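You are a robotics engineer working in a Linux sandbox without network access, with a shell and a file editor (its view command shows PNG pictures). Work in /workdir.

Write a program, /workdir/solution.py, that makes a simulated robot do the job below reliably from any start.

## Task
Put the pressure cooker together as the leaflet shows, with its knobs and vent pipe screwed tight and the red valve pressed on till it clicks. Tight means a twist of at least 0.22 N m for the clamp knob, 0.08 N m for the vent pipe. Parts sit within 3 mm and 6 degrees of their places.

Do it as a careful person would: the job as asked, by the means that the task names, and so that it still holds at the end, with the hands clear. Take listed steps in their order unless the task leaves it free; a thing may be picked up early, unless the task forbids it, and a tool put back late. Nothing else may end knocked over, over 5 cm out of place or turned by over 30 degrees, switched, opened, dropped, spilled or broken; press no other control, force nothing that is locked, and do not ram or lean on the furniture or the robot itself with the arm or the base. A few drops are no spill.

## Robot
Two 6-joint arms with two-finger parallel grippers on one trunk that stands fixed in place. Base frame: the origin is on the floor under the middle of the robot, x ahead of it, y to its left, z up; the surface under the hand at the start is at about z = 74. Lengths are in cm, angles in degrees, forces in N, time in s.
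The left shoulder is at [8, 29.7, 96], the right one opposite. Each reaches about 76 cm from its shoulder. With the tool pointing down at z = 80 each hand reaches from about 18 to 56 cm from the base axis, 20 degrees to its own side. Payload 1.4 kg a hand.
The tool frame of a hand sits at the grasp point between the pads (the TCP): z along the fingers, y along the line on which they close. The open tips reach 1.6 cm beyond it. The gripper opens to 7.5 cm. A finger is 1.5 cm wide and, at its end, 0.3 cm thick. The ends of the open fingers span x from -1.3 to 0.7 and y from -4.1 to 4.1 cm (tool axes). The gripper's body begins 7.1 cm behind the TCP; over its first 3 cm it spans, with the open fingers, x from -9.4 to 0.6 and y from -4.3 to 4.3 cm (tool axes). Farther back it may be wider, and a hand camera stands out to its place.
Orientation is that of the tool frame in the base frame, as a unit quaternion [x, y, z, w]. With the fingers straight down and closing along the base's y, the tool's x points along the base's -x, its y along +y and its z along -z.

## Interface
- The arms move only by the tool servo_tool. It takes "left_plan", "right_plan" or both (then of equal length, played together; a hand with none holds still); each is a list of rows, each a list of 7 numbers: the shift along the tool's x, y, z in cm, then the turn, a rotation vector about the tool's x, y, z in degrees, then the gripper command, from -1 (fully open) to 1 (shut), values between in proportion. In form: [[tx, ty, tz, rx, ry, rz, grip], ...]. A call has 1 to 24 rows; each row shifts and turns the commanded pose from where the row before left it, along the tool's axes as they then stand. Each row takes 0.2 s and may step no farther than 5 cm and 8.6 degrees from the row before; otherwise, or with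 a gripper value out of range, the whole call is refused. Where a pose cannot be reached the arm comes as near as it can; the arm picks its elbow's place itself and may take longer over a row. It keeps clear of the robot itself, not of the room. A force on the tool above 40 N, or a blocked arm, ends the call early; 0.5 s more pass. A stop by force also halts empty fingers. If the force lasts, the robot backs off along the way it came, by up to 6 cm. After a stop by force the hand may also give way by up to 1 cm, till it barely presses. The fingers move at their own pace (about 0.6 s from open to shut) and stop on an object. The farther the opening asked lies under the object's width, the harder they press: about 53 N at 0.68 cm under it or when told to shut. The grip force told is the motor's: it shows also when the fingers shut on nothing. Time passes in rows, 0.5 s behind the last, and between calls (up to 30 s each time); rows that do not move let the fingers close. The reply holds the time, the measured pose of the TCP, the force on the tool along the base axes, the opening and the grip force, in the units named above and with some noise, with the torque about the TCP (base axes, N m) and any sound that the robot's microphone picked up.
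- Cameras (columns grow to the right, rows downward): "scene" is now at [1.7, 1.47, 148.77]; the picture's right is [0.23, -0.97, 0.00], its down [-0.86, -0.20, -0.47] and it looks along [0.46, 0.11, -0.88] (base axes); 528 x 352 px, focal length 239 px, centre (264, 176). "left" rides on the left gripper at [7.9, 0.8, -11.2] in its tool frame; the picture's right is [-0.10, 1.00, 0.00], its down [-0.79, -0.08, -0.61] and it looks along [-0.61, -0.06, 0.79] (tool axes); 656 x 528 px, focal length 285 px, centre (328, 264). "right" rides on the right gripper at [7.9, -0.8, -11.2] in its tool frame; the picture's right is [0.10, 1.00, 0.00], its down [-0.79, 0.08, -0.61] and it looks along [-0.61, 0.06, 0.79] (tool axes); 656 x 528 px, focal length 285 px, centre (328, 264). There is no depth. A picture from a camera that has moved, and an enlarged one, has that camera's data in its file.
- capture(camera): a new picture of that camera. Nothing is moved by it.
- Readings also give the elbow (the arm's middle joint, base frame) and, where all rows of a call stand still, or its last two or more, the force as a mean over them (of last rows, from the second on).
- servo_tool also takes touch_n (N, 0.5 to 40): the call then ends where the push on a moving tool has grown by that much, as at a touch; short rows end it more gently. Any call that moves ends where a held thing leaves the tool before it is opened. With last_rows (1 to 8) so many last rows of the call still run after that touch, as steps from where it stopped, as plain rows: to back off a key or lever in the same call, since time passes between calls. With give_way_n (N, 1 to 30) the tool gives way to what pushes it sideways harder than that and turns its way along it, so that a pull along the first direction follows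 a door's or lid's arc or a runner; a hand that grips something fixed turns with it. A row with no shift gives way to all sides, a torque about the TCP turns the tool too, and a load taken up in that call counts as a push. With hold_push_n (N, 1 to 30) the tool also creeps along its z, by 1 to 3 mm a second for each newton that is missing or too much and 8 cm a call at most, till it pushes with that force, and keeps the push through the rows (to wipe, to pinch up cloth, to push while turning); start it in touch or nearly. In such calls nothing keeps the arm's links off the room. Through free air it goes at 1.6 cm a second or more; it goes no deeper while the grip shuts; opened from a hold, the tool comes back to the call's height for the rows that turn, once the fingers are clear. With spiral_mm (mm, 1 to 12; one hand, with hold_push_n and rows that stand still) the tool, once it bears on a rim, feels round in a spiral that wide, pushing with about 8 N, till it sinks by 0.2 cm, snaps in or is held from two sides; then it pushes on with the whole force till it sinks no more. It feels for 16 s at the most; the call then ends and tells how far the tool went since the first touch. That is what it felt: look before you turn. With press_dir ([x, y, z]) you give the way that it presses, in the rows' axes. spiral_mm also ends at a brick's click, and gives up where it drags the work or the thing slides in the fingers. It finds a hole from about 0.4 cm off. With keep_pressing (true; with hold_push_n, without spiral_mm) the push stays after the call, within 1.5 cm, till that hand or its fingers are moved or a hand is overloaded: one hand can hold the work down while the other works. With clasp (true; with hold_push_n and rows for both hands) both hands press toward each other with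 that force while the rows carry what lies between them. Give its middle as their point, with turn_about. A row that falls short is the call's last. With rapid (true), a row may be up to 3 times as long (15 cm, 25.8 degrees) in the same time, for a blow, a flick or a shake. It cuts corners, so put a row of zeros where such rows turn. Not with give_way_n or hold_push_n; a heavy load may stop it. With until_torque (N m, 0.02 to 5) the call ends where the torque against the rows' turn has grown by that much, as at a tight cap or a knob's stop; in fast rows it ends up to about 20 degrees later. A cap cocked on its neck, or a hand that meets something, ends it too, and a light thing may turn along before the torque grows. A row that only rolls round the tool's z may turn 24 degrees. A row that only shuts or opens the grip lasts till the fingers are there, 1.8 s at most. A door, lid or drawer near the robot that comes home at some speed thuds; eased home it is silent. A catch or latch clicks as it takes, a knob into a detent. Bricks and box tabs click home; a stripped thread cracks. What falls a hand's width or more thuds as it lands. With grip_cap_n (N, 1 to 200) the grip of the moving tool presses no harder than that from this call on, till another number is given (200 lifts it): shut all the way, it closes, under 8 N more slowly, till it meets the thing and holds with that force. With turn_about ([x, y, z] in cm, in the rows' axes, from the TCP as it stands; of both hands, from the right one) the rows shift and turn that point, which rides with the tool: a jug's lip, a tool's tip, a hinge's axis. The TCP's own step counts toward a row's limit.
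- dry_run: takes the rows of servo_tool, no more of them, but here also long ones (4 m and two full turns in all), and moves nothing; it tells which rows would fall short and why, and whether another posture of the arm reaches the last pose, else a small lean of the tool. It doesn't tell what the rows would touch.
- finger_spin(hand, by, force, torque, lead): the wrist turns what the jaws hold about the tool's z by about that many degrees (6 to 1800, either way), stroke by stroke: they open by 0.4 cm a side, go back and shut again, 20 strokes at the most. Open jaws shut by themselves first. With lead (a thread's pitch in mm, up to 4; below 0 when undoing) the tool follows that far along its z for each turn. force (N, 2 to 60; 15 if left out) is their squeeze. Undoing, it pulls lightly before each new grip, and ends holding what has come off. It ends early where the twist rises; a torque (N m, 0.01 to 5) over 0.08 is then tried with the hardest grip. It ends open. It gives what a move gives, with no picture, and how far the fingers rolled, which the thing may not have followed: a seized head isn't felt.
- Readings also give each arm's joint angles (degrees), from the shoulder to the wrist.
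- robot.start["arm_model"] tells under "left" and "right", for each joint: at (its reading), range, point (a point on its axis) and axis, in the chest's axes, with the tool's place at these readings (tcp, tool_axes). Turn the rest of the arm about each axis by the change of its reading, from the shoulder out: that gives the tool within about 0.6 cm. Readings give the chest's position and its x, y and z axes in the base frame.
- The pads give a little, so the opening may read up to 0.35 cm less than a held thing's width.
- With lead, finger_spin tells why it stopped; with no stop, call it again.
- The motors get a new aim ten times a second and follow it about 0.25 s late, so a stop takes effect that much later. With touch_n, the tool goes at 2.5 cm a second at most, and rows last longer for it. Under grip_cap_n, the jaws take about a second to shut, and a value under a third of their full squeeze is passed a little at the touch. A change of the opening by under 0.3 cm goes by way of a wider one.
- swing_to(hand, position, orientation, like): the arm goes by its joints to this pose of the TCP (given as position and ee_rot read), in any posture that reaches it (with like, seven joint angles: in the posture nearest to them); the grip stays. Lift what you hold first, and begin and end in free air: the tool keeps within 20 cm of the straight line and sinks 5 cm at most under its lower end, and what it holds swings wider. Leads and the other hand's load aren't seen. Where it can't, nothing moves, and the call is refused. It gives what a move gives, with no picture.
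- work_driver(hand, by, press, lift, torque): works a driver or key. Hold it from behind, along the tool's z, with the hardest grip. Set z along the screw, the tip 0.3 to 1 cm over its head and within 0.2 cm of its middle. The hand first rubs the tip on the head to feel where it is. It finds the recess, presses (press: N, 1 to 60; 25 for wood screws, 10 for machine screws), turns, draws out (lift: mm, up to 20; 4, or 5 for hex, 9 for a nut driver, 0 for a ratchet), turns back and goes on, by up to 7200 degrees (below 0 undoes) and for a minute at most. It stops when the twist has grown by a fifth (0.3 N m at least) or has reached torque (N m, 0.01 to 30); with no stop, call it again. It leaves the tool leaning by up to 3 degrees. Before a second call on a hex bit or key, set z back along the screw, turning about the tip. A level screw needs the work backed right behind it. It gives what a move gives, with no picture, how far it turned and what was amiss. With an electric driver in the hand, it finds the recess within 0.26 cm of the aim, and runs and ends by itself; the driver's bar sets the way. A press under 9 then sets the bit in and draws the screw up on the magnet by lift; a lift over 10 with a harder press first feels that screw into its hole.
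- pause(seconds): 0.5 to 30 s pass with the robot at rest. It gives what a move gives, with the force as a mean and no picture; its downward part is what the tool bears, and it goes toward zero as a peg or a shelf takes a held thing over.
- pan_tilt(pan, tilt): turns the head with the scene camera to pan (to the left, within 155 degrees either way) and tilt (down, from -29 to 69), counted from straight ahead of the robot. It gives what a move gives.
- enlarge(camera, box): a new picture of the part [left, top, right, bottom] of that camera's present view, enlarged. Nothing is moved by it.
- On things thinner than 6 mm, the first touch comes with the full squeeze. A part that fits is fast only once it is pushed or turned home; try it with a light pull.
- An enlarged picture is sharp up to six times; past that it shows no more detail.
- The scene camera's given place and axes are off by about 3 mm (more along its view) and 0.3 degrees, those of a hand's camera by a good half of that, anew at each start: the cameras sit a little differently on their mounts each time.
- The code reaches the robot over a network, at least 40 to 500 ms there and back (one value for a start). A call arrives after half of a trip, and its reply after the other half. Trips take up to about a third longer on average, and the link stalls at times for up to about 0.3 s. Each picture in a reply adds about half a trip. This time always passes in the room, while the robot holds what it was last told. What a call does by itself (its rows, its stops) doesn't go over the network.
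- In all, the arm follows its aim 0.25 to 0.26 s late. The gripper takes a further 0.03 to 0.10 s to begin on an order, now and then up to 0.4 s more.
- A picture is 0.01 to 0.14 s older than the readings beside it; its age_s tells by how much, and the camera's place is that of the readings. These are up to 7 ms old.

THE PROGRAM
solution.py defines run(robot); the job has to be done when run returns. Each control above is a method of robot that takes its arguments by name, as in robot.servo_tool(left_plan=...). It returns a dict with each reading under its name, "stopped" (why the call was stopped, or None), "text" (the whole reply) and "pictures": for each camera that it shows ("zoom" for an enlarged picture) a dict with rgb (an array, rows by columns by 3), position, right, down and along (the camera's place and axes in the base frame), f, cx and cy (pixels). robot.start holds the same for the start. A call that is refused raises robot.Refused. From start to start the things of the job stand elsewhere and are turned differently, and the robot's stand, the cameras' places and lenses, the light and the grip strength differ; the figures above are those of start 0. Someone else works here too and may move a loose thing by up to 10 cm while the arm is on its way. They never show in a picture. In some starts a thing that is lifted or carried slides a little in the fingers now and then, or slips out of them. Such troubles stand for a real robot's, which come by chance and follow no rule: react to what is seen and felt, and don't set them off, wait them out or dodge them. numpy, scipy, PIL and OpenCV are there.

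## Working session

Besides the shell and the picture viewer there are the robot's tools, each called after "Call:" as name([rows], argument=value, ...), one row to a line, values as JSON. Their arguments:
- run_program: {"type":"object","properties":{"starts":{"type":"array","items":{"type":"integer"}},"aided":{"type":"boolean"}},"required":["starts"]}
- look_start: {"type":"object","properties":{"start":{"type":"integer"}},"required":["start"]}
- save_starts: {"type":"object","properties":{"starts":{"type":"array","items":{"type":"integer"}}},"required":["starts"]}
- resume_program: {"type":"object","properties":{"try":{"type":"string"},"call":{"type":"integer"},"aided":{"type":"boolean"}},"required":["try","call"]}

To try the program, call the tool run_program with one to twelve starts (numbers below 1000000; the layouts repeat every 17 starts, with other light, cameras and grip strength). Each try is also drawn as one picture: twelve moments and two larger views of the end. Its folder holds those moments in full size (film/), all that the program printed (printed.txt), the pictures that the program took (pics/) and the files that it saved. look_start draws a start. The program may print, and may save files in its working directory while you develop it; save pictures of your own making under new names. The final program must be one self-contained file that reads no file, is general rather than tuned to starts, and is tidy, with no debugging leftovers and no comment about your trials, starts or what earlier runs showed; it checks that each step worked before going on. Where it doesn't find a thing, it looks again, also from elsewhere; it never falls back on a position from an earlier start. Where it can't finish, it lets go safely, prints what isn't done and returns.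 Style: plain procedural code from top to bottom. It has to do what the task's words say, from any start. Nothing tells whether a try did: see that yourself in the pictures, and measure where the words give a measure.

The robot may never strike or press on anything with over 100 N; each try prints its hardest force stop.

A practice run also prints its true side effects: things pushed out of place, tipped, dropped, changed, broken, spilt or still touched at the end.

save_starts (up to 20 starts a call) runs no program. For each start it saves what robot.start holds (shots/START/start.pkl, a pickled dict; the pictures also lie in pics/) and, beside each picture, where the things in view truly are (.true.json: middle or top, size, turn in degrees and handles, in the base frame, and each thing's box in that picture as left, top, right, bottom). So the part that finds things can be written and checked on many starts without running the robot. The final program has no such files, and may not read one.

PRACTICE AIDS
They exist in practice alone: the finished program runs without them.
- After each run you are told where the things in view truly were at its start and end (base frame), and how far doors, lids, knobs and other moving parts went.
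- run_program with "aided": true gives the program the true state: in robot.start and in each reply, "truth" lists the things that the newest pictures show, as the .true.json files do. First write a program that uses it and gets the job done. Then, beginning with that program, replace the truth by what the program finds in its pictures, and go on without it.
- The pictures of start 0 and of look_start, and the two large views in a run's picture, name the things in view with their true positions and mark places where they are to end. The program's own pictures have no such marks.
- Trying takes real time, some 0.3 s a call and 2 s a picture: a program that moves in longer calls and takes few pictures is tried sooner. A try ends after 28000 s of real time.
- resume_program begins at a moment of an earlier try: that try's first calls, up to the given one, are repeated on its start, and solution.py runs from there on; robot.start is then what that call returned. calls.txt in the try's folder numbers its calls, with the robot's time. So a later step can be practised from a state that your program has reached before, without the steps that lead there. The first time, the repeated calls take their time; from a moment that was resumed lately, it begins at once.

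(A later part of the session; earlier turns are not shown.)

```bash
cd /workdir && ls src runs && cat build.py
```

```text
runs:
002_start1
003_start0
004_start4
005_start2
005_start4
006_start2
006_start6
007_start14

src:
a_geom.py
b_models.py
c_vision.py
d_arm.py
dv.py
e_look.py
exp_base.py
kin0.py
models_dev.py
y_dev.py
z_main.py
import glob,sys,re
final='--final' in sys.argv
main=[a for a in sys.argv[1:] if a.endswith('.py')]
files=sorted(glob.glob('/workdir/src/[a-x]_*.py'))+([] if final else ['/workdir/src/y_dev.py'])+(main or ['/workdir/src/z_main.py'])
s=''.join(open(f).read() for f in files)
if final: s=''.join(l for l in s.splitlines(True) if not l.rstrip().endswith('# DEV'))
compile(s,'solution.py','exec')
open('/workdir/solution.py' if '--lib' not in sys.argv else '/workdir/lib.py','w').write(s)
print(len(s.splitlines()),'lines')
```

```bash
cd /workdir && cat src/a_geom.py src/b_models.py
```

```text
"""Assembles the pressure cooker: basket, ring, lid, clamp knobs, vent pipe, valve, weight.

Lengths are in cm and angles in degrees unless a name says otherwise.  Poses are 4x4 matrices.
Things are found by fitting the edges of simple solid models to the camera pictures.
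"""
from types import SimpleNamespace

import cv2
import numpy as np
from scipy.spatial.transform import Rotation

UP = np.array([0.0, 0.0, 1.0])


# ---------------------------------------------------------------- geometry

def unit(v):
    v = np.asarray(v, float)
    return v / (np.linalg.norm(v, axis=-1, keepdims=True) + 1e-12)


def norm(v):
    return float(np.linalg.norm(v))


def wrap(angle, period=360):
    return (angle + period / 2) % period - period / 2


def heading(v):
    return float(np.degrees(np.arctan2(v[1], v[0])))


def toward(angle):
    return np.array([np.cos(np.radians(angle)), np.sin(np.radians(angle)), 0.0])


def angle_between(a, b):
    return float(np.degrees(np.arccos(np.clip(unit(a) @ unit(b), -1, 1))))


def rot(vector):
    """Rotation matrix of a rotation vector in degrees."""
    return cv2.Rodrigues(np.radians(np.asarray(vector, float)))[0]


def rotvec(matrix):
    return Rotation.from_matrix(matrix[:3, :3]).as_rotvec(degrees=True)


def turn_onto(a, b):
    """The shortest rotation vector that takes direction a to direction b."""
    axis = np.cross(a, b)
    return unit(axis if norm(axis) > 1e-9 else [1, 0, 0]) * angle_between(a, b)


def pose(position=(0, 0, 0), rotation=None):
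    T = np.eye(4)
    T[:3, 3] = position
    if rotation is not None:
        T[:3, :3] = rotation
    return T


def level_pose(position, yaw=0.0):
    return pose(position, rot([0, 0, yaw]))


def tool_pose(position, yaw, lean):
    """Fingers down and closing level, leaning by `lean` so that they point out towards `yaw`."""
    return pose(position, rot([0, 0, yaw]) @ rot([0, -lean, 0]) @ np.diag([-1.0, 1.0, -1.0]))


def inv(T):
    return pose(-T[:3, :3].T @ T[:3, 3], T[:3, :3].T)


def apply(T, points):
    return np.asarray(points, float) @ T[:3, :3].T + T[:3, 3]


def shifted(T, shift):
    return pose(T[:3, 3] + shift, T[:3, :3])


def turned(T, vector, about=None):
    about = T[:3, 3] if about is None else np.asarray(about, float)
    R = rot(vector)
    return pose(about + R @ (T[:3, 3] - about), R @ T[:3, :3])


def blend(A, B, t):
    return shifted(turned(A, t * rotvec(B @ inv(A))), t * (B[:3, 3] - A[:3, 3]))


def lean_of(T):
    return angle_between(T[:3, 2], UP)


# ---------------------------------------------------------------- models of the things

TABLE_Z, BOARD_Z, SLAT_Z = 74.0, 75.2, 76.0
BOARD_HALF = np.array([17.0, 44.0])
TABLE_MARGIN = 4.0                      # the table's front edge lies this far before the board's
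STUD_Y, STUD_TOP = 10.4, 12.6           # in the pot's frame: origin under its middle, studs on y
BASKET_SEAT, RING_SEAT, LID_SEAT = 0.3, 9.5, 9.7
PIN_X, PIN_TOP, DOME_Z, LUG_TOP = 4.5, 3.4, 2.35, 1.1    # in the lid's frame: brass stud on +x
SIDES = (-1, 1)


def make_shape(profiles=(), circles=(), walls=(), lines=(), blocks=(), plates=()):
    """A solid of turned profiles (x, y, [(r, z)...]) and boxes (middle, half size, rounding).

    Circles (x, y, r, z), the contours of walls (x, y, r, low, high) and of blocks, and lines are
    the edges looked for in pictures.  Plates only hide and stand in the way.
    """
    cones = [(x, y, r0, z0, r1, z1 + 0.004 * (z1 == z0)) for x, y, profile in profiles
             for (r0, z0), (r1, z1) in zip(profile, profile[1:])]
    blocks, plates = ([(np.array(m, float), np.array(h, float), r) for m, h, r in boxes]
                      for boxes in (blocks, plates))
    skin = [middle + half * np.array(corner) - half
            for middle, half, _ in blocks + plates for corner in np.ndindex(3, 3, 3)]
    skin += [(x + r * np.cos(a), y + r * np.sin(a), z) for x, y, profile in profiles
             for r, z in profile for a in np.linspace(0, 2 * np.pi, 7 + int(3 * r))[1:]]
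    return SimpleNamespace(cones=np.array(cones, float).reshape(-1, 6), circles=list(circles),
                           walls=list(walls), lines=list(lines), blocks=blocks, plates=plates,
                           skin=np.array(skin), size=np.linalg.norm(skin, axis=1).max())


def round_shape(profile, circles, walls=()):
    return make_shape([(0, 0, profile)], [(0, 0, *c) for c in circles], [(0, 0, *w) for w in walls])


SHAPES = {
    "board": make_shape(
        lines=[((16.9, -43.9, 0), (16.9, 43.9, 0))]
        + [((-16.9, 43.9 * s, 0), (16.9, 43.9 * s, 0)) for s in SIDES]
        + [((-17, 0, -1.2), (-17, 43.5 * s, -1.2)) for s in SIDES],
        plates=[((0, 0, -0.6), (17, 44, 0.6), 0)]),
    "pot": make_shape(
        profiles=[(0, 0, [(0, 0), (8, 0), (8, 9), (9.1, 9), (9.1, 9.9), (8.9, 9.9), (8.7, 9.5),
                          (7.7, 9.5), (7.7, 0.3), (0, 0.3)])]
        + [(0, s * STUD_Y, [(0.38, 9.5), (0.38, 12.5), (0.29, 12.6), (0, 12.6)]) for s in SIDES],
        circles=[(0, 0, 9.1, 9.9), (0, 0, 7.7, 9.51), (0, 0, 9.1, 9)]
        + [(0, s * STUD_Y, 0.29, 12.6) for s in SIDES],
        walls=[(0, 0, 9.1, 9, 9.9), (0, 0, 8, 1, 9)]
        + [(0, s * STUD_Y, 0.38, 9.5, 12.45) for s in SIDES],
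        blocks=[((0, s * 10.4, 8.92), (1.6, 1.6, 0.57), 0.25) for s in SIDES]
        + [((0, s * 10.35, 6.22), (2.33, 2.43, 0.6), 0.45) for s in SIDES]),
    "lid": make_shape(
        profiles=[(0, 0, [(0, 0), (7.4, 0), (7.4, 0.62), (8.9, 0.62), (8.9, 1.1), (7.9, 1.1),
                          (6.8, 1.9), (5, 2.32), (0.84, 2.4), (0.84, 3.5), (1.54, 3.96),
                          (1.54, 5.2), (1.3, 5.5), (0, 5.5)])]
        + [(s * PIN_X, 0, [(0.3, 2.3), (0.3, 3.3), (0.2, 3.4), (0, 3.4)]) for s in SIDES],
        circles=[(0, 0, 8.88, 1.11), (0, 0, 8.9, 0.64), (0, 0, 7.9, 1.12), (0, 0, 1.54, 3.96),
                 (0, 0, 1.3, 5.5), (0, 0, 0.84, 2.42)]
        + [(s * PIN_X, 0, 0.22, PIN_TOP) for s in SIDES]
        + [(0, s * STUD_Y, 0.52, LUG_TOP) for s in SIDES],
        walls=[(0, 0, 1.54, 3.96, 5.2), (0, 0, 0.84, 2.4, 3.5),
               (PIN_X, 0, 0.29, 2.4, 3.3), (-PIN_X, 0, 0.35, 2.4, 3.2)],
        lines=[((-1.6, 12 * s, LUG_TOP), (1.6, 12 * s, LUG_TOP)) for s in SIDES]
        + [((1.6 * t, 9 * s, LUG_TOP), (1.6 * t, 12 * s, LUG_TOP)) for s in SIDES for t in SIDES],
        plates=[((0, s * 10.3, 0.85), (1.6, 1.7, 0.25), 0) for s in SIDES]),
    "basket": round_shape(
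        [(0, 0), (7.2, 0), (7.2, 4.8), (7, 4.8), (7, 0.3), (0.35, 0.3), (0.35, 6), (1.1, 6),
         (1.1, 7.6), (0.9, 7.8), (0, 7.8)],
        [(7.2, 4.8), (7, 4.8), (1.1, 6), (0.9, 7.8)], [(1.1, 6, 7.6)]),
    "ring": round_shape(
        [(8.6, 0), (8.6, 0.8), (7.78, 0.8), (7.78, 0), (8.6, 0)],
        [(8.6, 0.8), (7.78, 0.8), (8.6, 0), (7.78, 0)]),
    "knob": round_shape(
        [(0, 0), (1, 0), (1, 0.8), (1.76, 0.8), (1.76, 2.6), (0, 2.6)],
        [(0.5, 0), (1, 0), (1.76, 0.8), (1.76, 2.6), (0.42, 2.6)], [(1, 0, 0.8), (1.76, 0.8, 2.6)]),
    "vent": round_shape(
        [(0, 0), (1.14, 0), (1.14, 1.6), (0.35, 1.6), (0.35, 3.9), (0.25, 4), (0, 4)],
        [(0.4, 0), (1.14, 0), (1.14, 1.6), (0.35, 1.61), (0.25, 4)],
        [(1.14, 0, 1.6), (0.35, 1.6, 3.9)]),
    "valve": round_shape(
        [(0, 0), (0.9, 0), (0.9, 1.7), (0.7, 1.9), (0, 1.9)],
        [(0.45, 0), (0.9, 0), (0.9, 1), (0.9, 1.7), (0.7, 1.9)], [(0.9, 0, 1.7)]),
    "weight": round_shape(
        [(0, 0), (1.4, 0), (1.4, 2.65), (1.15, 2.9), (0, 2.9)],
        [(0.45, 0), (1.4, 0), (1.4, 1.7), (1.4, 2.65), (1.15, 2.9)], [(1.4, 0, 2.65)]),
}

# Where a thing is gripped: the width between the fingers and the height above its foot.
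GRIP_WIDTH = dict(pot=1.4, basket=2.2, ring=0.8, lid=3.1, knob=3.5, vent=2.25, valve=1.8, weight=2.75)
GRIP_HEIGHT = dict(pot=9.5, basket=7.0, ring=1.3, lid=4.9, knob=2.0, vent=1.45, valve=1.4, weight=1.9)

# The hand, in the tool frame: the middle of the pads, and the corners of a shut finger.
PAD = np.array([-0.15, 0.0, 0.7])
FINGER = np.array([(0.4, 0, 1.6), (-0.4, 0, 1.6), (0.4, 0.3, 1.6), (-0.4, 0.3, 1.6),
                   (0.65, 0, 0), (-1.2, 0, 0), (0.65, 0.6, 0), (-1.2, 0.6, 0),
                   (0.7, 0, -5.7), (-5.5, 0, -5.7), (0.7, 2.3, -5.7), (-5.5, 2.3, -5.7)])
FULL_GAP = 7.5


def make_thing(kind, where, doubt=0.2):
    """`doubt` is how far it may be from `where`; `on` is the thing that carries it along."""
    return SimpleNamespace(kind=kind, shape=SHAPES[kind], pose=where, doubt=doubt, on=None,
                           score=0.0, seen=0)


def finger_corners(gap, side):
    return (FINGER + [0, gap / 2, 0]) * [1, side, 1]


def hand_balls(gap):
    """The hand with its camera as rows of (x, y, z, radius) in the tool frame."""
    balls = [(8.6, 0, -12.2, 3.2), (4, 0, -12.5, 1.2), (-4.4, 0, -12, 4), (-4.4, 0, -17, 4)]
    balls += [(x, y, -8, 1.8) for x in (-1, -4.4, -7.8) for y in np.linspace(-1, 1, 4) * (gap / 2 + 1)]
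    for side in SIDES:
        corners = finger_corners(gap, side)
        for first, steps in ((0, 3), (4, 6)):
            for t in np.arange(steps + 1) / steps:
                balls += [(*p, 0) for p in (1 - t) * corners[first:first + 4]
                          + t * corners[first + 4:first + 8]]
    return np.array(balls, float)


def distance_to(thing, points):
    """Distances from points in the room to a thing's surface."""
    local = apply(inv(thing.pose), points)
    nearest = np.full(len(local), 99.0)
    if len(thing.shape.cones):
        x, y, r0, z0, r1, z1 = thing.shape.cones.T
        r, z = np.hypot(local[:, :1] - x, local[:, 1:2] - y) - r0, local[:, 2:] - z0
        t = np.clip((r * (r1 - r0) + z * (z1 - z0)) / ((r1 - r0) ** 2 + (z1 - z0) ** 2), 0, 1)
        nearest = np.hypot(r - t * (r1 - r0), z - t * (z1 - z0)).min(1)
    for middle, half, _ in thing.shape.blocks + thing.shape.plates:
        beyond = np.abs(local - middle) - half
        nearest = np.minimum(nearest, np.linalg.norm(np.maximum(beyond, 0), axis=1)
                             + np.minimum(beyond.max(1), 0))
    return nearest
```

```bash
cd /workdir && cat src/c_vision.py
```

```text
# ---------------------------------------------------------------- pictures and edge fitting

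def make_view(picture):
    """A picture with its camera's pose (x right, y down, z along the view)."""
    axes = np.array([picture["right"], picture["down"], picture["along"]], float).T
    rgb = np.ascontiguousarray(picture["rgb"])
    return SimpleNamespace(
        rgb=rgb, pose=pose(picture["position"], Rotation.from_matrix(axes).as_matrix()),
        f=float(picture["f"]), centre=np.array([picture["cx"], picture["cy"]], float),
        size=np.array(rgb.shape[1::-1]), hidden=np.zeros(rgb.shape[:2], np.uint8),
        log=cv2.GaussianBlur(np.log(rgb.astype(np.float32) + 12), (0, 0), 0.8))


def project(view, points):
    local = apply(inv(view.pose), points)
    return view.centre + view.f * local[..., :2] / np.maximum(local[..., 2:], 0.05)


def rays(view, pixels):
    flat = (np.asarray(pixels, float) - view.centre) / view.f
    return np.concatenate([flat, np.ones(flat.shape[:-1] + (1,))], -1) @ view.pose[:3, :3].T


def on_level(view, pixels, z):
    eye, way = view.pose[:3, 3], rays(view, pixels)
    return eye + way * (z - eye[2]) / np.minimum(way[..., 2:], -1e-3)


def sample(image, pixels):
    """Interpolated values at an array (rows, columns, 2) of picture points."""
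    at = (pixels - 0.5).astype(np.float32)
    return cv2.remap(image, at[..., 0], at[..., 1], cv2.INTER_LINEAR,
                     borderMode=cv2.BORDER_REPLICATE)


def in_sight(view, points):
    pixels = project(view, points)
    inside = np.all((pixels > 3) & (pixels < view.size - 3), axis=-1)
    column, row = np.moveaxis(np.clip(pixels, 0, view.size - 1).astype(int), -1, 0)
    return inside & (view.hidden[row, column] == 0)


def line_points(a, b, spacing):
    count = int(np.clip(norm(b - a) / spacing, 2, 60))
    return a + (np.arange(count)[:, None] + 0.5) / count * (b - a), np.tile(unit(b - a), (count, 1))


def outline(shape, eye, spacing):
    """Points and directions of a shape's edges and contours as seen from `eye`, in its frame."""
    pieces = []
    for x, y, radius, z in shape.circles:
        count = int(np.clip(6.3 * radius / spacing, 10, 120))
        a = np.arange(count) * 2 * np.pi / count
        pieces.append((np.c_[x + radius * np.cos(a), y + radius * np.sin(a), 0 * a + z],
                       np.c_[-np.sin(a), np.cos(a), 0 * a]))
    for x, y, radius, low, high in shape.walls:
        away = np.hypot(eye[0] - x, eye[1] - y)
        if away > radius * 1.05:
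            for side in (-1, 1):
                angle = heading(eye - [x, y, 0]) + side * np.degrees(np.arccos(radius / away))
                foot = np.array([x, y, 0]) + radius * toward(angle)
                pieces.append(line_points(foot + low * UP, foot + high * UP, spacing * 0.6))
    for a, b in shape.lines:
        pieces.append(line_points(np.array(a, float), np.array(b, float), spacing))
    for middle, half, rounding in shape.blocks:
        for k, first, second in np.ndindex(3, 2, 2):
            signs = np.roll([0, 2 * first - 1, 2 * second - 1], k)
            centre, way = middle + signs * (half - rounding), np.eye(3)[k]
            if np.prod((signs * (eye - centre))[signs != 0]) < 0:
                out = unit(np.cross(way, eye - centre))
                centre = centre + rounding * out * np.sign(out @ signs)
                reach = way * (half[k] - rounding)
                pieces.append(line_points(centre - reach, centre + reach, spacing))
    return np.vstack([p[0] for p in pieces]), np.vstack([p[1] for p in pieces])


def covered(shape, points, eye):
    """Which points (in the shape's frame) the shape hides from `eye`."""
    way = eye - points
    start = 0.12 / np.linalg.norm(way, axis=1)[:, None]
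    x, y, r0, z0, r1, z1 = shape.cones.T
    px, py, pz = points[:, :1] - x, points[:, 1:2] - y, points[:, 2:]
    dx, dy, dz = way[:, :1], way[:, 1:2], way[:, 2:]
    slope = (r1 - r0) / (z1 - z0)
    radius, growth = r0 + slope * (pz - z0) - 0.015, slope * dz
    a = dx * dx + dy * dy - growth * growth + 1e-12
    b = px * dx + py * dy - radius * growth
    root = b * b - a * (px * px + py * py - radius * radius)
    hit = np.zeros(len(points), bool)
    for sign in (-1, 1):
        t = (-b + sign * np.sqrt(np.maximum(root, 0))) / a
        part = (pz + t * dz - z0) / (z1 - z0)
        hit |= ((root > 0) & (t > start) & (t < 1) & (part >= 0) & (part <= 1)).any(1)
    for middle, half, rounding in shape.blocks + shape.plates:
        ends = [(middle + s * (half - 0.02 - 0.4 * rounding) - points) / (way + 1e-12) for s in (-1, 1)]
        enter, leave = np.minimum(*ends).max(1), np.maximum(*ends).min(1)
        hit |= (enter < leave) & (leave > start[:, 0]) & (enter < 1)
    return hit


def visible_edges(view, thing, things, pixels_apart=5.0):
    """The points and directions, in the room, of the thing's edges that the view shows."""
    eye = view.pose[:3, 3]
    spacing = pixels_apart * max(norm(thing.pose[:3, 3] - eye), 10) / view.f
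    points, ways = outline(thing.shape, apply(inv(thing.pose), eye), spacing)
    points, ways = apply(thing.pose, points), ways @ thing.pose[:3, :3].T
    keep = in_sight(view, points)
    sight = unit(points - eye)
    for other in things:
        offset = other.pose[:3, 3] - eye
        near = keep & (offset @ offset - (sight @ offset) ** 2 < other.shape.size ** 2)
        if near.any() and other.kind != "board":
            back = inv(other.pose)
            keep[near] = ~covered(other.shape, apply(back, points[near]), apply(back, eye))
    return points[keep], ways[keep]


def edge_candidates(view, points, ways, reach):
    """Looks across each model edge; gives its normal, and the offsets and strengths of edges."""
    pixels = project(view, points)
    along = unit(project(view, points + 0.01 * ways) - pixels)
    normal = np.c_[-along[:, 1], along[:, 0]]
    step = 0.5 if reach < 8 else 1.0
    offsets = np.arange(-int(reach / step) - 2, int(reach / step) + 3) * step
    line = pixels[:, None] + offsets[None, :, None] * normal[:, None]
    profile = sum(sample(view.log, line + k * along[:, None]) for k in (-1.5, 0, 1.5)) / 3
    slope = np.linalg.norm(profile[:, 2:] - profile[:, :-2], axis=2) / (2 * step)
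    before, here, after = slope[:, :-2], slope[:, 1:-1], slope[:, 2:]
    peak = (here >= before) & (here > after)
    bend = np.where(peak, before - 2 * here + after, -1e9)
    strength = peak * np.clip((here - 0.03) / 0.12, 0, 1)
    return normal, offsets[2:-2] + 0.5 * step * (before - after) / bend, strength


def freedom(members, shift, turn, axes=None, about=None):
    """Lets views and things move together, with these spreads along and about the axes."""
    axes = np.eye(3) if axes is None else axes[:3, :3]
    basis = np.zeros((6, 6))
    basis[:3, :3], basis[3:, 3:] = axes * np.asarray(shift), axes * np.radians(turn)
    about = members[0].pose[:3, 3] if about is None else about
    return SimpleNamespace(members=members, basis=basis, about=np.array(about, float))


def edge_term(view, thing, things, freedoms, spread):
    """The edge candidates of a thing in a view, and how the freedoms move its edges there."""
    points, ways = visible_edges(view, thing, things, max(5.0, spread))
    if len(points) == 0:
        return thing, np.zeros((0, 6 * len(freedoms))), np.zeros((0, 1)), np.zeros((0, 1))
    normal, offset, strength = edge_candidates(view, points, ways, max(3, 2.3 * spread))
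    local = apply(inv(view.pose), points)
    pull = np.c_[normal, -(normal * local[:, :2]).sum(1) / local[:, 2]]
    pull = (pull * view.f / local[:, 2:]) @ view.pose[:3, :3].T
    jacobian = np.zeros((len(points), 6 * len(freedoms)))
    for k, f in enumerate(freedoms):
        sign = any(m is thing for m in f.members) - any(m is view for m in f.members)
        if sign:
            jacobian[:, 6 * k:6 * k + 6] = sign * np.c_[pull, np.cross(points - f.about, pull)] @ f.basis
    return thing, jacobian, offset, strength


def displace(freedoms, amounts):
    for f, amount in zip(freedoms, amounts.reshape(-1, 6)):
        twist = f.basis @ amount
        for member in f.members:
            member.pose = shifted(turned(member.pose, np.degrees(twist[3:]), f.about), twist[:3])
        f.about = f.about + twist[:3]


def fit_edges(views, things, freedoms, blur, others=(), start=None):
    """Moves things and views within their freedoms till the models' edges meet the pictures'.

    `blur` lists how far (pixels) each round looks.  Each thing gets `score`, the share of its
    visible edges that the pictures bear out, and `seen`, their number.  Gives the fit's merit
    and the covariance left in the freedoms.
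    """
    size = 6 * len(freedoms)
    total = np.zeros(size) if start is None else start.copy()
    displace(freedoms, total)
    for spread in blur:
        terms = []
        for view in views:
            if spread < 4 or view is views[0]:
                terms += [edge_term(view, thing, [*things, *others], freedoms, spread) for thing in things]
        step = np.zeros(size)
        for _ in range(6):
            stiffness, force = np.eye(size), -(total + step)
            for thing in things:
                thing.score, thing.seen = 0.0, 0
            for thing, jacobian, offset, strength in terms:
                miss = offset - (jacobian @ step)[:, None]
                weight = strength * np.exp(-0.5 * (miss / spread) ** 2)
                support = weight.sum(1)
                trust = support / (support + 0.15)
                gain = trust * 0.4 / spread ** 2
                stiffness += jacobian.T @ (jacobian * gain[:, None])
                force += jacobian.T @ (gain * (weight * miss).sum(1) / (support + 1e-9))
                thing.score += trust.sum()
                thing.seen += len(trust)
            step += np.linalg.solve(stiffness, force)
        total += step
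        displace(freedoms, step)
    for thing in things:
        thing.score /= max(thing.seen, 1)
    return sum(t.score * t.seen for t in things) - 0.5 * total @ total, np.linalg.inv(stiffness)
```

```bash
cd /workdir && cat src/d_arm.py
```

```text
# ---------------------------------------------------------------- the arms

UPPER_ARM, FOREARM, FOREARM_BEND, WRIST_LINK = 26.4, 25.23, 13.75, 7.38
WRIST_TO_TCP = np.array([4.38, 0.0, 16.65])
# Spread of the unknown differences between where a hand is read and where it is: joint offsets,
# sag, tilt and shift of the arm's foot, shift of the tool, and a part that each move renews.
ERROR_SPREAD = np.array([1, 1.5, 2, 1.5, 1.5, 3.5] + [0.8] * 3 + [0.5] * 2 + [0.4] * 3
                        + [0.15] * 3 + [0.1] * 3 + [0.35] * 3)


class Unfinished(Exception):
    """The job cannot go on."""


def make_arm(start, side):
    model = start["arm_model"][side]
    chest = np.array(start["chest position"])
    foot = chest + [*model["point"][0][:2], model["point"][1][2]]
    tool = pose(chest + model["tcp"], Rotation.from_matrix(np.array(model["tool_axes"]).T).as_matrix())
    return SimpleNamespace(side=side, sign=1 if side == "left" else -1, foot=foot,
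                           camera=inv(tool) @ make_view(start["pictures"][side]).pose,
                           error=np.zeros(len(ERROR_SPREAD)), spread=np.diag(ERROR_SPREAD ** 2),
                           grip=-1.0, held=None, hold=None)


def joints_for(arm, T):
    """Joint angles for a tool pose, and the slack (about cm) to the nearest limit of reach."""
    wrist = T[:3, 3] - T[:3, :3] @ WRIST_TO_TCP - arm.foot
    swing = heading(wrist)
    M = rot([0, 0, -swing]) @ T[:3, :3]
    pitch = np.arctan2(M[0, 2], M[2, 2]) % (2 * np.pi)
    out = np.hypot(wrist[0], wrist[1]) - 2 - WRIST_LINK * np.sin(pitch)
    up = wrist[2] - WRIST_LINK * np.cos(pitch)
    span = np.hypot(out, up)
    bend = np.arccos(np.clip((span ** 2 - UPPER_ARM ** 2 - FOREARM ** 2)
                             / (2 * UPPER_ARM * FOREARM), -1, 1))
    shoulder = np.arctan2(out, up) - np.arctan2(FOREARM * np.sin(bend),
                                                UPPER_ARM + FOREARM * np.cos(bend))
    shoulder, elbow = np.degrees(shoulder), np.degrees(bend) + FOREARM_BEND
    q = np.array([swing, shoulder, elbow, np.degrees(pitch) - shoulder - elbow,
                  -np.degrees(np.arcsin(np.clip(M[1, 2], -1, 1))),
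                  np.degrees(np.arctan2(M[1, 0], M[1, 1]))])
    free = min(110 - abs(q[0]), 88 + q[1], 170 - q[2], 88 - abs(q[3]), 88 - abs(q[4]), 118 - abs(q[5]))
    return q, min(UPPER_ARM + FOREARM - span, free / 4)


def chain(arm, q):
    """The tool pose at these joint angles, with a point and the axis of each joint."""
    base = rot([0, 0, q[0]])
    points = [arm.foot, arm.foot + 2 * base[:, 0]]
    for length, angle in ((UPPER_ARM, q[1]), (FOREARM, q[1] + q[2] - FOREARM_BEND),
                          (WRIST_LINK, sum(q[1:4]))):
        points.append(points[-1] + length * (base @ rot([0, angle, 0]))[:, 2])
    wrist = base @ rot([0, sum(q[1:4]), 0]) @ rot([q[4], 0, 0])
    R = wrist @ rot([0, 0, q[5]])
    axes = np.array([UP, base[:, 1], base[:, 1], base[:, 1], wrist[:, 0], R[:, 2]])
    return pose(points[-1] + R @ WRIST_TO_TCP, R), np.array(points + points[-1:]), axes


def error_terms(arm, T):
    """How each unknown of the arm's error shifts (cm) and turns (radians) the tool at T."""
    _, points, axes = chain(arm, joints_for(arm, T)[0])
    points, axes = np.vstack([points, arm.foot, arm.foot]), np.vstack([axes, np.eye(3)[:2]])
    turns = np.radians(np.c_[np.cross(axes, T[:3, 3] - points), axes].T)
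    levers = (np.cross(T[:3, 3] - 12 * T[:3, 2] - points, -UP) * axes).sum(1) / 40
    shifts = np.eye(6)[:, :3]
    return np.hstack([turns[:, :6], (turns * levers)[:, 1:4], turns[:, 6:], shifts,
                      shifts @ T[:3, :3], shifts, np.radians(np.eye(6)[:, 3:])])


def corrected(arm, T, sign=1):
    """The true pose for a read one; with sign -1, the reading for a true pose."""
    twist = sign * error_terms(arm, T) @ arm.error
    return shifted(turned(T, np.degrees(twist[3:])), twist[:3])


def reading(job, arm, name):
    return np.array(job.now[f"{arm.side}_{name}"], float)


def read_pose(job, arm):
    return pose(reading(job, arm, "position"), Rotation.from_quat(reading(job, arm, "ee_rot")).as_matrix())


def hand_pose(job, arm):
    return corrected(arm, read_pose(job, arm))


def gap_of(job, arm):
    return float(reading(job, arm, "finger_gap"))


def rows_through(poses, grip, step):
    """Rows that lead through the poses in steps of at most `step` cm and 8.2 degrees."""
    rows = []
    for A, B in zip(poses, poses[1:]):
        count = max(1, int(np.ceil(max(norm(B[:3, 3] - A[:3, 3]) / step,
                                       norm(rotvec(B @ inv(A))) / min(8.2, 4 * step)))))
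        for k in range(count):
            change = inv(blend(A, B, k / count)) @ blend(A, B, (k + 1) / count)
            rows.append([*map(float, change[:3, 3]), *map(float, rotvec(change)), float(grip)])
    return rows


def play(job, arm, rows, **options):
    """Runs rows; gives the reason of an early stop, or None."""
    before = read_pose(job, arm)
    for first in range(0, len(rows), 24):
        job.now = job.robot.servo_tool(**{f"{arm.side}_plan": rows[first:first + 24]}, **options)
        dev_call(job, arm, rows[first:first + 24])  # DEV
        if job.now["stopped"]:
            break
    after = read_pose(job, arm)
    kept = np.exp(-norm(after[:3, 3] - before[:3, 3]) / 15 - norm(rotvec(after @ inv(before))) / 40 - 0.1)
    fade = np.r_[np.ones(len(ERROR_SPREAD) - 6), np.full(6, kept)]
    arm.error = arm.error * fade
    arm.spread = arm.spread * np.outer(fade, fade) + np.diag((1 - fade ** 2) * ERROR_SPREAD ** 2)
    if arm.held:
        arm.held.pose = hand_pose(job, arm) @ arm.hold
    return job.now["stopped"]


def move(job, arm, targets, step=3.0, **options):
    """Moves the hand through true poses, in straight lines."""
    poses = [read_pose(job, arm)] + [corrected(arm, T, -1) for T in targets]
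    return play(job, arm, rows_through(poses, arm.grip, step), **options)


def settle(job, arm, target, within=0.07, tries=3):
    """Moves to a true pose and works off what the joints' friction leaves."""
    for _ in range(tries):
        stop = move(job, arm, [target], 1.5)
        if stop or norm(hand_pose(job, arm)[:3, 3] - target[:3, 3]) < within:
            return stop
    return None


def set_gap(job, arm, gap, **options):
    arm.grip = float(np.clip(1 - 2 * gap / FULL_GAP, -1, 1))
    play(job, arm, [[0, 0, 0, 0, 0, 0, arm.grip]], **options)


def room_for(job, balls, ignore=()):
    """The least distance from balls (x, y, z, radius) to the things, the table and the robot."""
    points, radii = balls[:, :3], balls[:, 3]
    beam = np.maximum(points[:, 0] - 15, points[:, 2] - 87)
    feet = np.hypot(points[:, 0] - 6, np.abs(points[:, 1]) - 30) - 6
    least = (np.minimum(np.minimum(beam, feet), points[:, 2] - TABLE_Z) - radii).min()
    for thing in job.things.values():
        near = np.linalg.norm(points - thing.pose[:3, 3], axis=1) - radii < thing.shape.size + 4
        if near.any() and not any(thing is other for other in ignore):
            least = min(least, (distance_to(thing, points[near]) - radii[near]).min())
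    return float(least)


def hand_room(job, T, gap, ignore=()):
    balls = hand_balls(gap)
    return room_for(job, np.c_[apply(T, balls[:, :3]), balls[:, 3]], ignore)


def thing_room(job, thing, T, ignore=()):
    skin = apply(T, thing.shape.skin)
    return room_for(job, np.c_[skin, np.zeros(len(skin))], [thing, *ignore])


def by_joints(arm, A, B):
    """Poses after A up to B along which the joints turn evenly, each one row apart or less."""
    qa, qb = joints_for(arm, A)[0], joints_for(arm, B)[0]
    coarse = [chain(arm, qa + t * (qb - qa))[0] for t in np.linspace(0, 1, 9)]
    rows = max(max(norm(Q[:3, 3] - P[:3, 3]) / 3.9, norm(rotvec(Q @ inv(P))) / 8)
               for P, Q in zip(coarse, coarse[1:]))
    count = int(8 * rows) + 1
    return [chain(arm, qa + (k + 1) / count * (qb - qa))[0] for k in range(count)]


def raised(arm, T, z):
    """A pose at height z or more over T, drawn in and leaning as far as the reach asks."""
    T = shifted(T, max(0, z - T[2, 3]) * UP)
    outward = toward(heading(T[:3, 3] - arm.foot))
    for _ in range(12):
        if joints_for(arm, T)[1] > 0.5:
            break
        T = shifted(turned(T, 2 * np.cross(outward, UP)), -0.4 * outward)
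    return T


def travel(job, arm, target):
    """Takes the hand through free air to a true pose, no higher than the things in the way ask."""
    start, gap = hand_pose(job, arm), gap_of(job, arm)
    load = [arm.held] if arm.held else []

    def room(T):
        return min([hand_room(job, T, gap, load)] + [thing_room(job, t, T @ arm.hold) for t in load])

    at_start, at_end = room(start), room(target)
    best = None
    for z in (0, 82, 85, 88, 91, 94, 97, 100, 104):
        stations = [start] + [raised(arm, T, z) for T in (start, target) if T[2, 3] < z] + [target]
        path = [T for A, B in zip(stations, stations[1:]) for T in by_joints(arm, A, B)]
        lack = 0.0
        for A, B in zip([start] + path, path):
            for T in (blend(A, B, 0.5), B):
                wanted = min(1.8, at_start + 0.25 * norm(T[:3, 3] - start[:3, 3]) - 0.2,
                             at_end + 0.25 * norm(T[:3, 3] - target[:3, 3]) - 0.2)
                lack = max(lack, wanted - room(T))
        if best is None or lack < best[0]:
            best = (lack, path)
        if lack <= 0:
            break
    dev_note(job, "travel", target[:3, 3], "via", z, "lack", round(best[0], 2))  # DEV
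    return move(job, arm, best[1], 4.2)


def park(job, arm):
    """Takes an empty hand to its own side, out of the scene camera's way."""
    travel(job, arm, tool_pose(arm.foot + [6, 25 * arm.sign, 5], 76 * arm.sign, 0))
```

```bash
cd /workdir && cat src/e_look.py src/y_dev.py
```

```text
# ---------------------------------------------------------------- looking from a hand

def enlarged(job, camera, view, points, margin=1.25):
    """An enlarged picture of the camera's present view that holds the points."""
    pixels = project(view, points)
    middle = (pixels.min(0) + pixels.max(0)) / 2
    half = view.size * np.clip(margin * (np.ptp(pixels, axis=0) / view.size).max(), 1 / 6, 1) / 2
    middle = np.clip(middle, half, view.size - half)
    box = [int(round(v)) for v in (*(middle - half), *(middle + half))]
    zoom = make_view(job.robot.enlarge(camera=camera, box=box)["pictures"]["zoom"])
    dev_count(job)  # DEV
    zoom.pose = view.pose.copy()
    return zoom


def hide(view, points, grow=0.0):
    hull = cv2.convexHull(np.clip(project(view, points), -1e4, 1e4).astype(np.int32))
    cv2.fillConvexPoly(view.hidden, hull, 1)
    cv2.polylines(view.hidden, [hull], True, 1, max(1, int(2 * grow)))


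def hand_views(job, arm, close_up=None):
    """The hand camera's picture, and an enlarged one of some points, with the hand masked."""
    job.now = {**job.now, **job.robot.capture(camera=arm.side)}
    dev_count(job)  # DEV
    views = [make_view(job.now["pictures"][arm.side])]
    tool = corrected(arm, views[0].pose @ inv(arm.camera))
    views[0].pose = tool @ arm.camera
    if close_up is not None:
        views.append(enlarged(job, arm.side, views[0], close_up))
    body = [(x, y, z) for x in (-9.4, 0.7) for y in (-6.5, 6.5) for z in (-5.7, -11)]
    for view in views:
        for corners in [body] + [finger_corners(gap_of(job, arm), side) for side in SIDES]:
            hide(view, apply(tool, corners), 0.006 * view.f)
    return views


def riders(job, thing):
    """A thing and all that is mounted on it."""
    return [thing] + [t for other in job.things.values() if other.on is thing for t in riders(job, other)]


def own_freedom(job, arm, thing):
    """The ways in which a thing may lie otherwise than it is thought to."""
    if thing is arm.held:
        tool = thing.pose @ inv(arm.hold)
        return freedom([thing], np.array([1, 0.3, 1]) * thing.doubt + 0.03,
                       np.array([3, 15, 3]) * thing.doubt + 0.3, tool, apply(tool, PAD))
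    tipping = 10 * (thing.kind in SMALL_KINDS and thing.on is None) + 1.0 * (thing.on is not None)
    return freedom(riders(job, thing), np.array([1, 1, 0.1 + 0.04 * tipping]) * thing.doubt,
                   np.array([tipping, tipping, 5]) * thing.doubt)


def look(job, arm, wanted, close_up=None):
    """Looks from the hand and refines the arm's error and the poses of the things in view.

    Nothing is changed unless the pictures bear out all the wanted things; tells whether they do.
    """
    views = hand_views(job, arm, close_up)
    tool = views[0].pose @ inv(arm.camera)
    if arm.held:
        arm.held.pose = tool @ arm.hold
    everything = list(job.things.values())
    things = [t for t in everything if t.kind == "board" or any(t is w for w in wanted)
              or (t.doubt < 0.6 and in_sight(views[0], apply(t.pose, t.shape.skin)).mean() > 0.3)]
    others = [t for t in everything if not any(t is shown for shown in things)]
    terms = error_terms(arm, tool)
    prior = terms @ arm.spread @ terms.T
    basis = np.linalg.cholesky(prior + np.diag([1e-4] * 3 + [1e-7] * 3))
    carried = views + [t for t in things if t is arm.held]
    before = [m.pose for m in views + everything]
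    random = np.random.RandomState(0)
    tries = []
    while len(tries) < 8:
        for member, was in zip(views + everything, before):
            member.pose = was
        freedoms = [SimpleNamespace(members=carried, basis=basis, about=tool[:3, 3])]
        freedoms += [own_freedom(job, arm, t) for t in things if t.kind != "board"]
        start = random.randn(6 * len(freedoms)) * (len(tries) > 1) * 0.8
        blur = (5, 3.5, 2.5, 1.8, 1.3) if len(tries) == 1 else (10, 7, 5, 3.5, 2.5, 1.8, 1.3)
        merit, posterior = fit_edges(views, things, freedoms, blur, others, start)
        tries.append((merit, posterior[:6, :6], [m.pose for m in views + everything],
                      [(t.score, t.seen) for t in things]))
        tries.sort(key=lambda item: -item[0])
        agreed = len(tries) > 1 and tries[1][0] > 0.98 * tries[0][0]
        found = all(score > LEAST_SCORE and seen > 15 for t, (score, seen) in zip(things, tries[0][3])
                    if any(t is w for w in wanted))
        if agreed and found:
            break
    _, posterior, poses, scores = tries[0]
    for thing, (score, seen) in zip(things, scores):
        thing.score, thing.seen = score, seen
    for member, where in zip(views + everything, poses):
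        member.pose = where
    dev_look(job, arm, views, things, before, everything, found, len(tries))  # DEV
    true_tool = views[0].pose @ inv(arm.camera)
    for thing, was in zip(everything, before[len(views):]):
        root = thing.on or thing
        if not found or not (thing.on or (root.score > LEAST_SCORE and root.seen > 15)):
            thing.pose = was
    if not found:
        return False
    gain = arm.spread @ terms.T @ np.linalg.inv(basis @ basis.T)
    arm.error = arm.error + gain @ np.r_[true_tool[:3, 3] - tool[:3, 3],
                                         np.radians(rotvec(true_tool @ inv(tool)))]
    arm.spread = arm.spread - gain @ basis @ (np.eye(6) - posterior) @ basis.T @ gain.T
    for thing in wanted:
        thing.doubt = min(thing.doubt, 0.12)
    if arm.held:
        arm.hold = inv(true_tool) @ arm.held.pose
    return True


SMALL_KINDS = ("knob", "vent", "valve", "weight")
LEAST_SCORE = 0.42


# ---- development aids (not in the final program)
import os, pickle, time, copy
np.set_printoptions(precision=2, suppress=True, linewidth=170)
DEV = SimpleNamespace(calls=0, looks=0, t0=time.time(), verbose=False, keep=True)

def dev_count(job): DEV.calls += 1
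def dev_note(job, *words): print(f"[{DEV.calls} {job.now['time_s']:.0f}s]", *words)
def dev_call(job, arm, rows):
    DEV.calls += 1
    extra = [l for l in job.now['text'].split('\n') if not l.startswith(('left_', 'right_', 'time_s', 'chest', 'head pan', 'left joints', 'right joints'))]
    if job.now['stopped'] or extra or DEV.verbose:
        dev_note(job, 'call', len(rows), hand_pose(job, arm)[:3, 3], 'F', reading(job, arm, 'wrist_force'), 'T', reading(job, arm, 'wrist_torque'), 'gap', gap_of(job, arm), job.now['stopped'] or '', extra or '')
def dev_overlay(v, things, s=1):
    im = cv2.resize((255 * (v.rgb / 255.) ** .7).astype(np.uint8), None, fx=s, fy=s, interpolation=cv2.INTER_CUBIC)
    for t in things:
        for u in project(v, visible_edges(v, t, things)[0]) * s:
            cv2.circle(im, (int((u[0] - .5) * 16), int((u[1] - .5) * 16)), 12, (0, 255, 0) if t.score > LEAST_SCORE else (255, 0, 255), -1, cv2.LINE_AA, 4)
    return im
def dev_save(name, ims):
    os.makedirs('looks', exist_ok=True)
    cv2.imwrite(f'looks/{DEV.calls:04d}_{name}.jpg', np.hstack(ims)[..., ::-1], [cv2.IMWRITE_JPEG_QUALITY, 85])
def dev_truth(job):
    out = {}
    for o in job.now.get('truth') or []:
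        out.setdefault({'pot': 'pot', 'basket': 'basket', 'ring': 'ring', 'lid': 'lid', 'weight': 'weight', 'knob': 'knob', 'pipe': 'vent', 'valve': 'valve', 'board': 'board'}.get(o['name'].split()[-1], 'x'), []).append(o)
    return out
def dev_look(job, arm, views, things, before, everything, found, tries):
    moved = {id(t): t.pose[:3, 3] - b[:3, 3] for t, b in zip(everything, before[len(views):])}
    T = views[0].pose @ inv(arm.camera); B = before[0] @ inv(arm.camera)
    dev_note(job, 'look', 'OK' if found else 'FAIL', tries, 'hand', T[:3, 3] - B[:3, 3], rotvec(T @ inv(B)), ' '.join(f"{t.kind}:{t.score:.2f}/{t.seen}" + (f"({norm(moved[id(t)]):.2f})" if norm(moved[id(t)]) > .1 else '') for t in things if t.seen))
    dev_save(arm.side, [dev_overlay(v, things)[::-1, ::-1] for v in views])
def dev_report(job, kinds):
    tr = dev_truth(job)
    for t in job.things.values():
        if t.kind in kinds and t.kind in tr:
            c = apply(t.pose, [0, 0, t.shape.skin[:, 2].max() / 2]); o = min(tr[t.kind], key=lambda o: norm(c - o['centre']))
            dev_note(job, '  TRUTH', t.kind, o['centre'], 'yaw', o['yaw'], 'tilt', o['tilt'], '| mine', c, round(heading(t.pose[:3, 0]) - 90, 1), round(lean_of(t.pose), 1))
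def dev_checkpoint(job, name):
    dev_note(job, '=== CHECKPOINT', name)
    state = {k: v for k, v in vars(job).items() if k not in ('robot', 'now')}
    pickle.dump((DEV.calls, state), open(f'cp_{name}.pkl', 'wb'))
def dev_resume(robot):
    if robot.start['time_s'] < 0.5: return None
    DEV.calls, state = pickle.load(open(open('/workdir/resume.txt').read().strip(), 'rb'))
    job = SimpleNamespace(robot=robot, now=robot.start, **state)
    for t in job.things.values(): t.shape = SHAPES[t.kind]
    return job
def dev_things(job):
    things = {}
    for kind, L in dev_truth(job).items():
        for k, o in enumerate(L):
            if kind == 'x': continue
            z = BOARD_Z if kind == 'board' else o['foot_top_z'][0]
            things[kind + (str(k) if kind == 'knob' else '')] = make_thing(kind, level_pose([*o['centre'][:2], z], (o['yaw'] + 90) * (kind in ('pot', 'lid', 'board'))))
    if 'board' not in things: things['board'] = make_thing('board', shifted(things['pot'].pose, [-2, -2, 0]))
    return things
```

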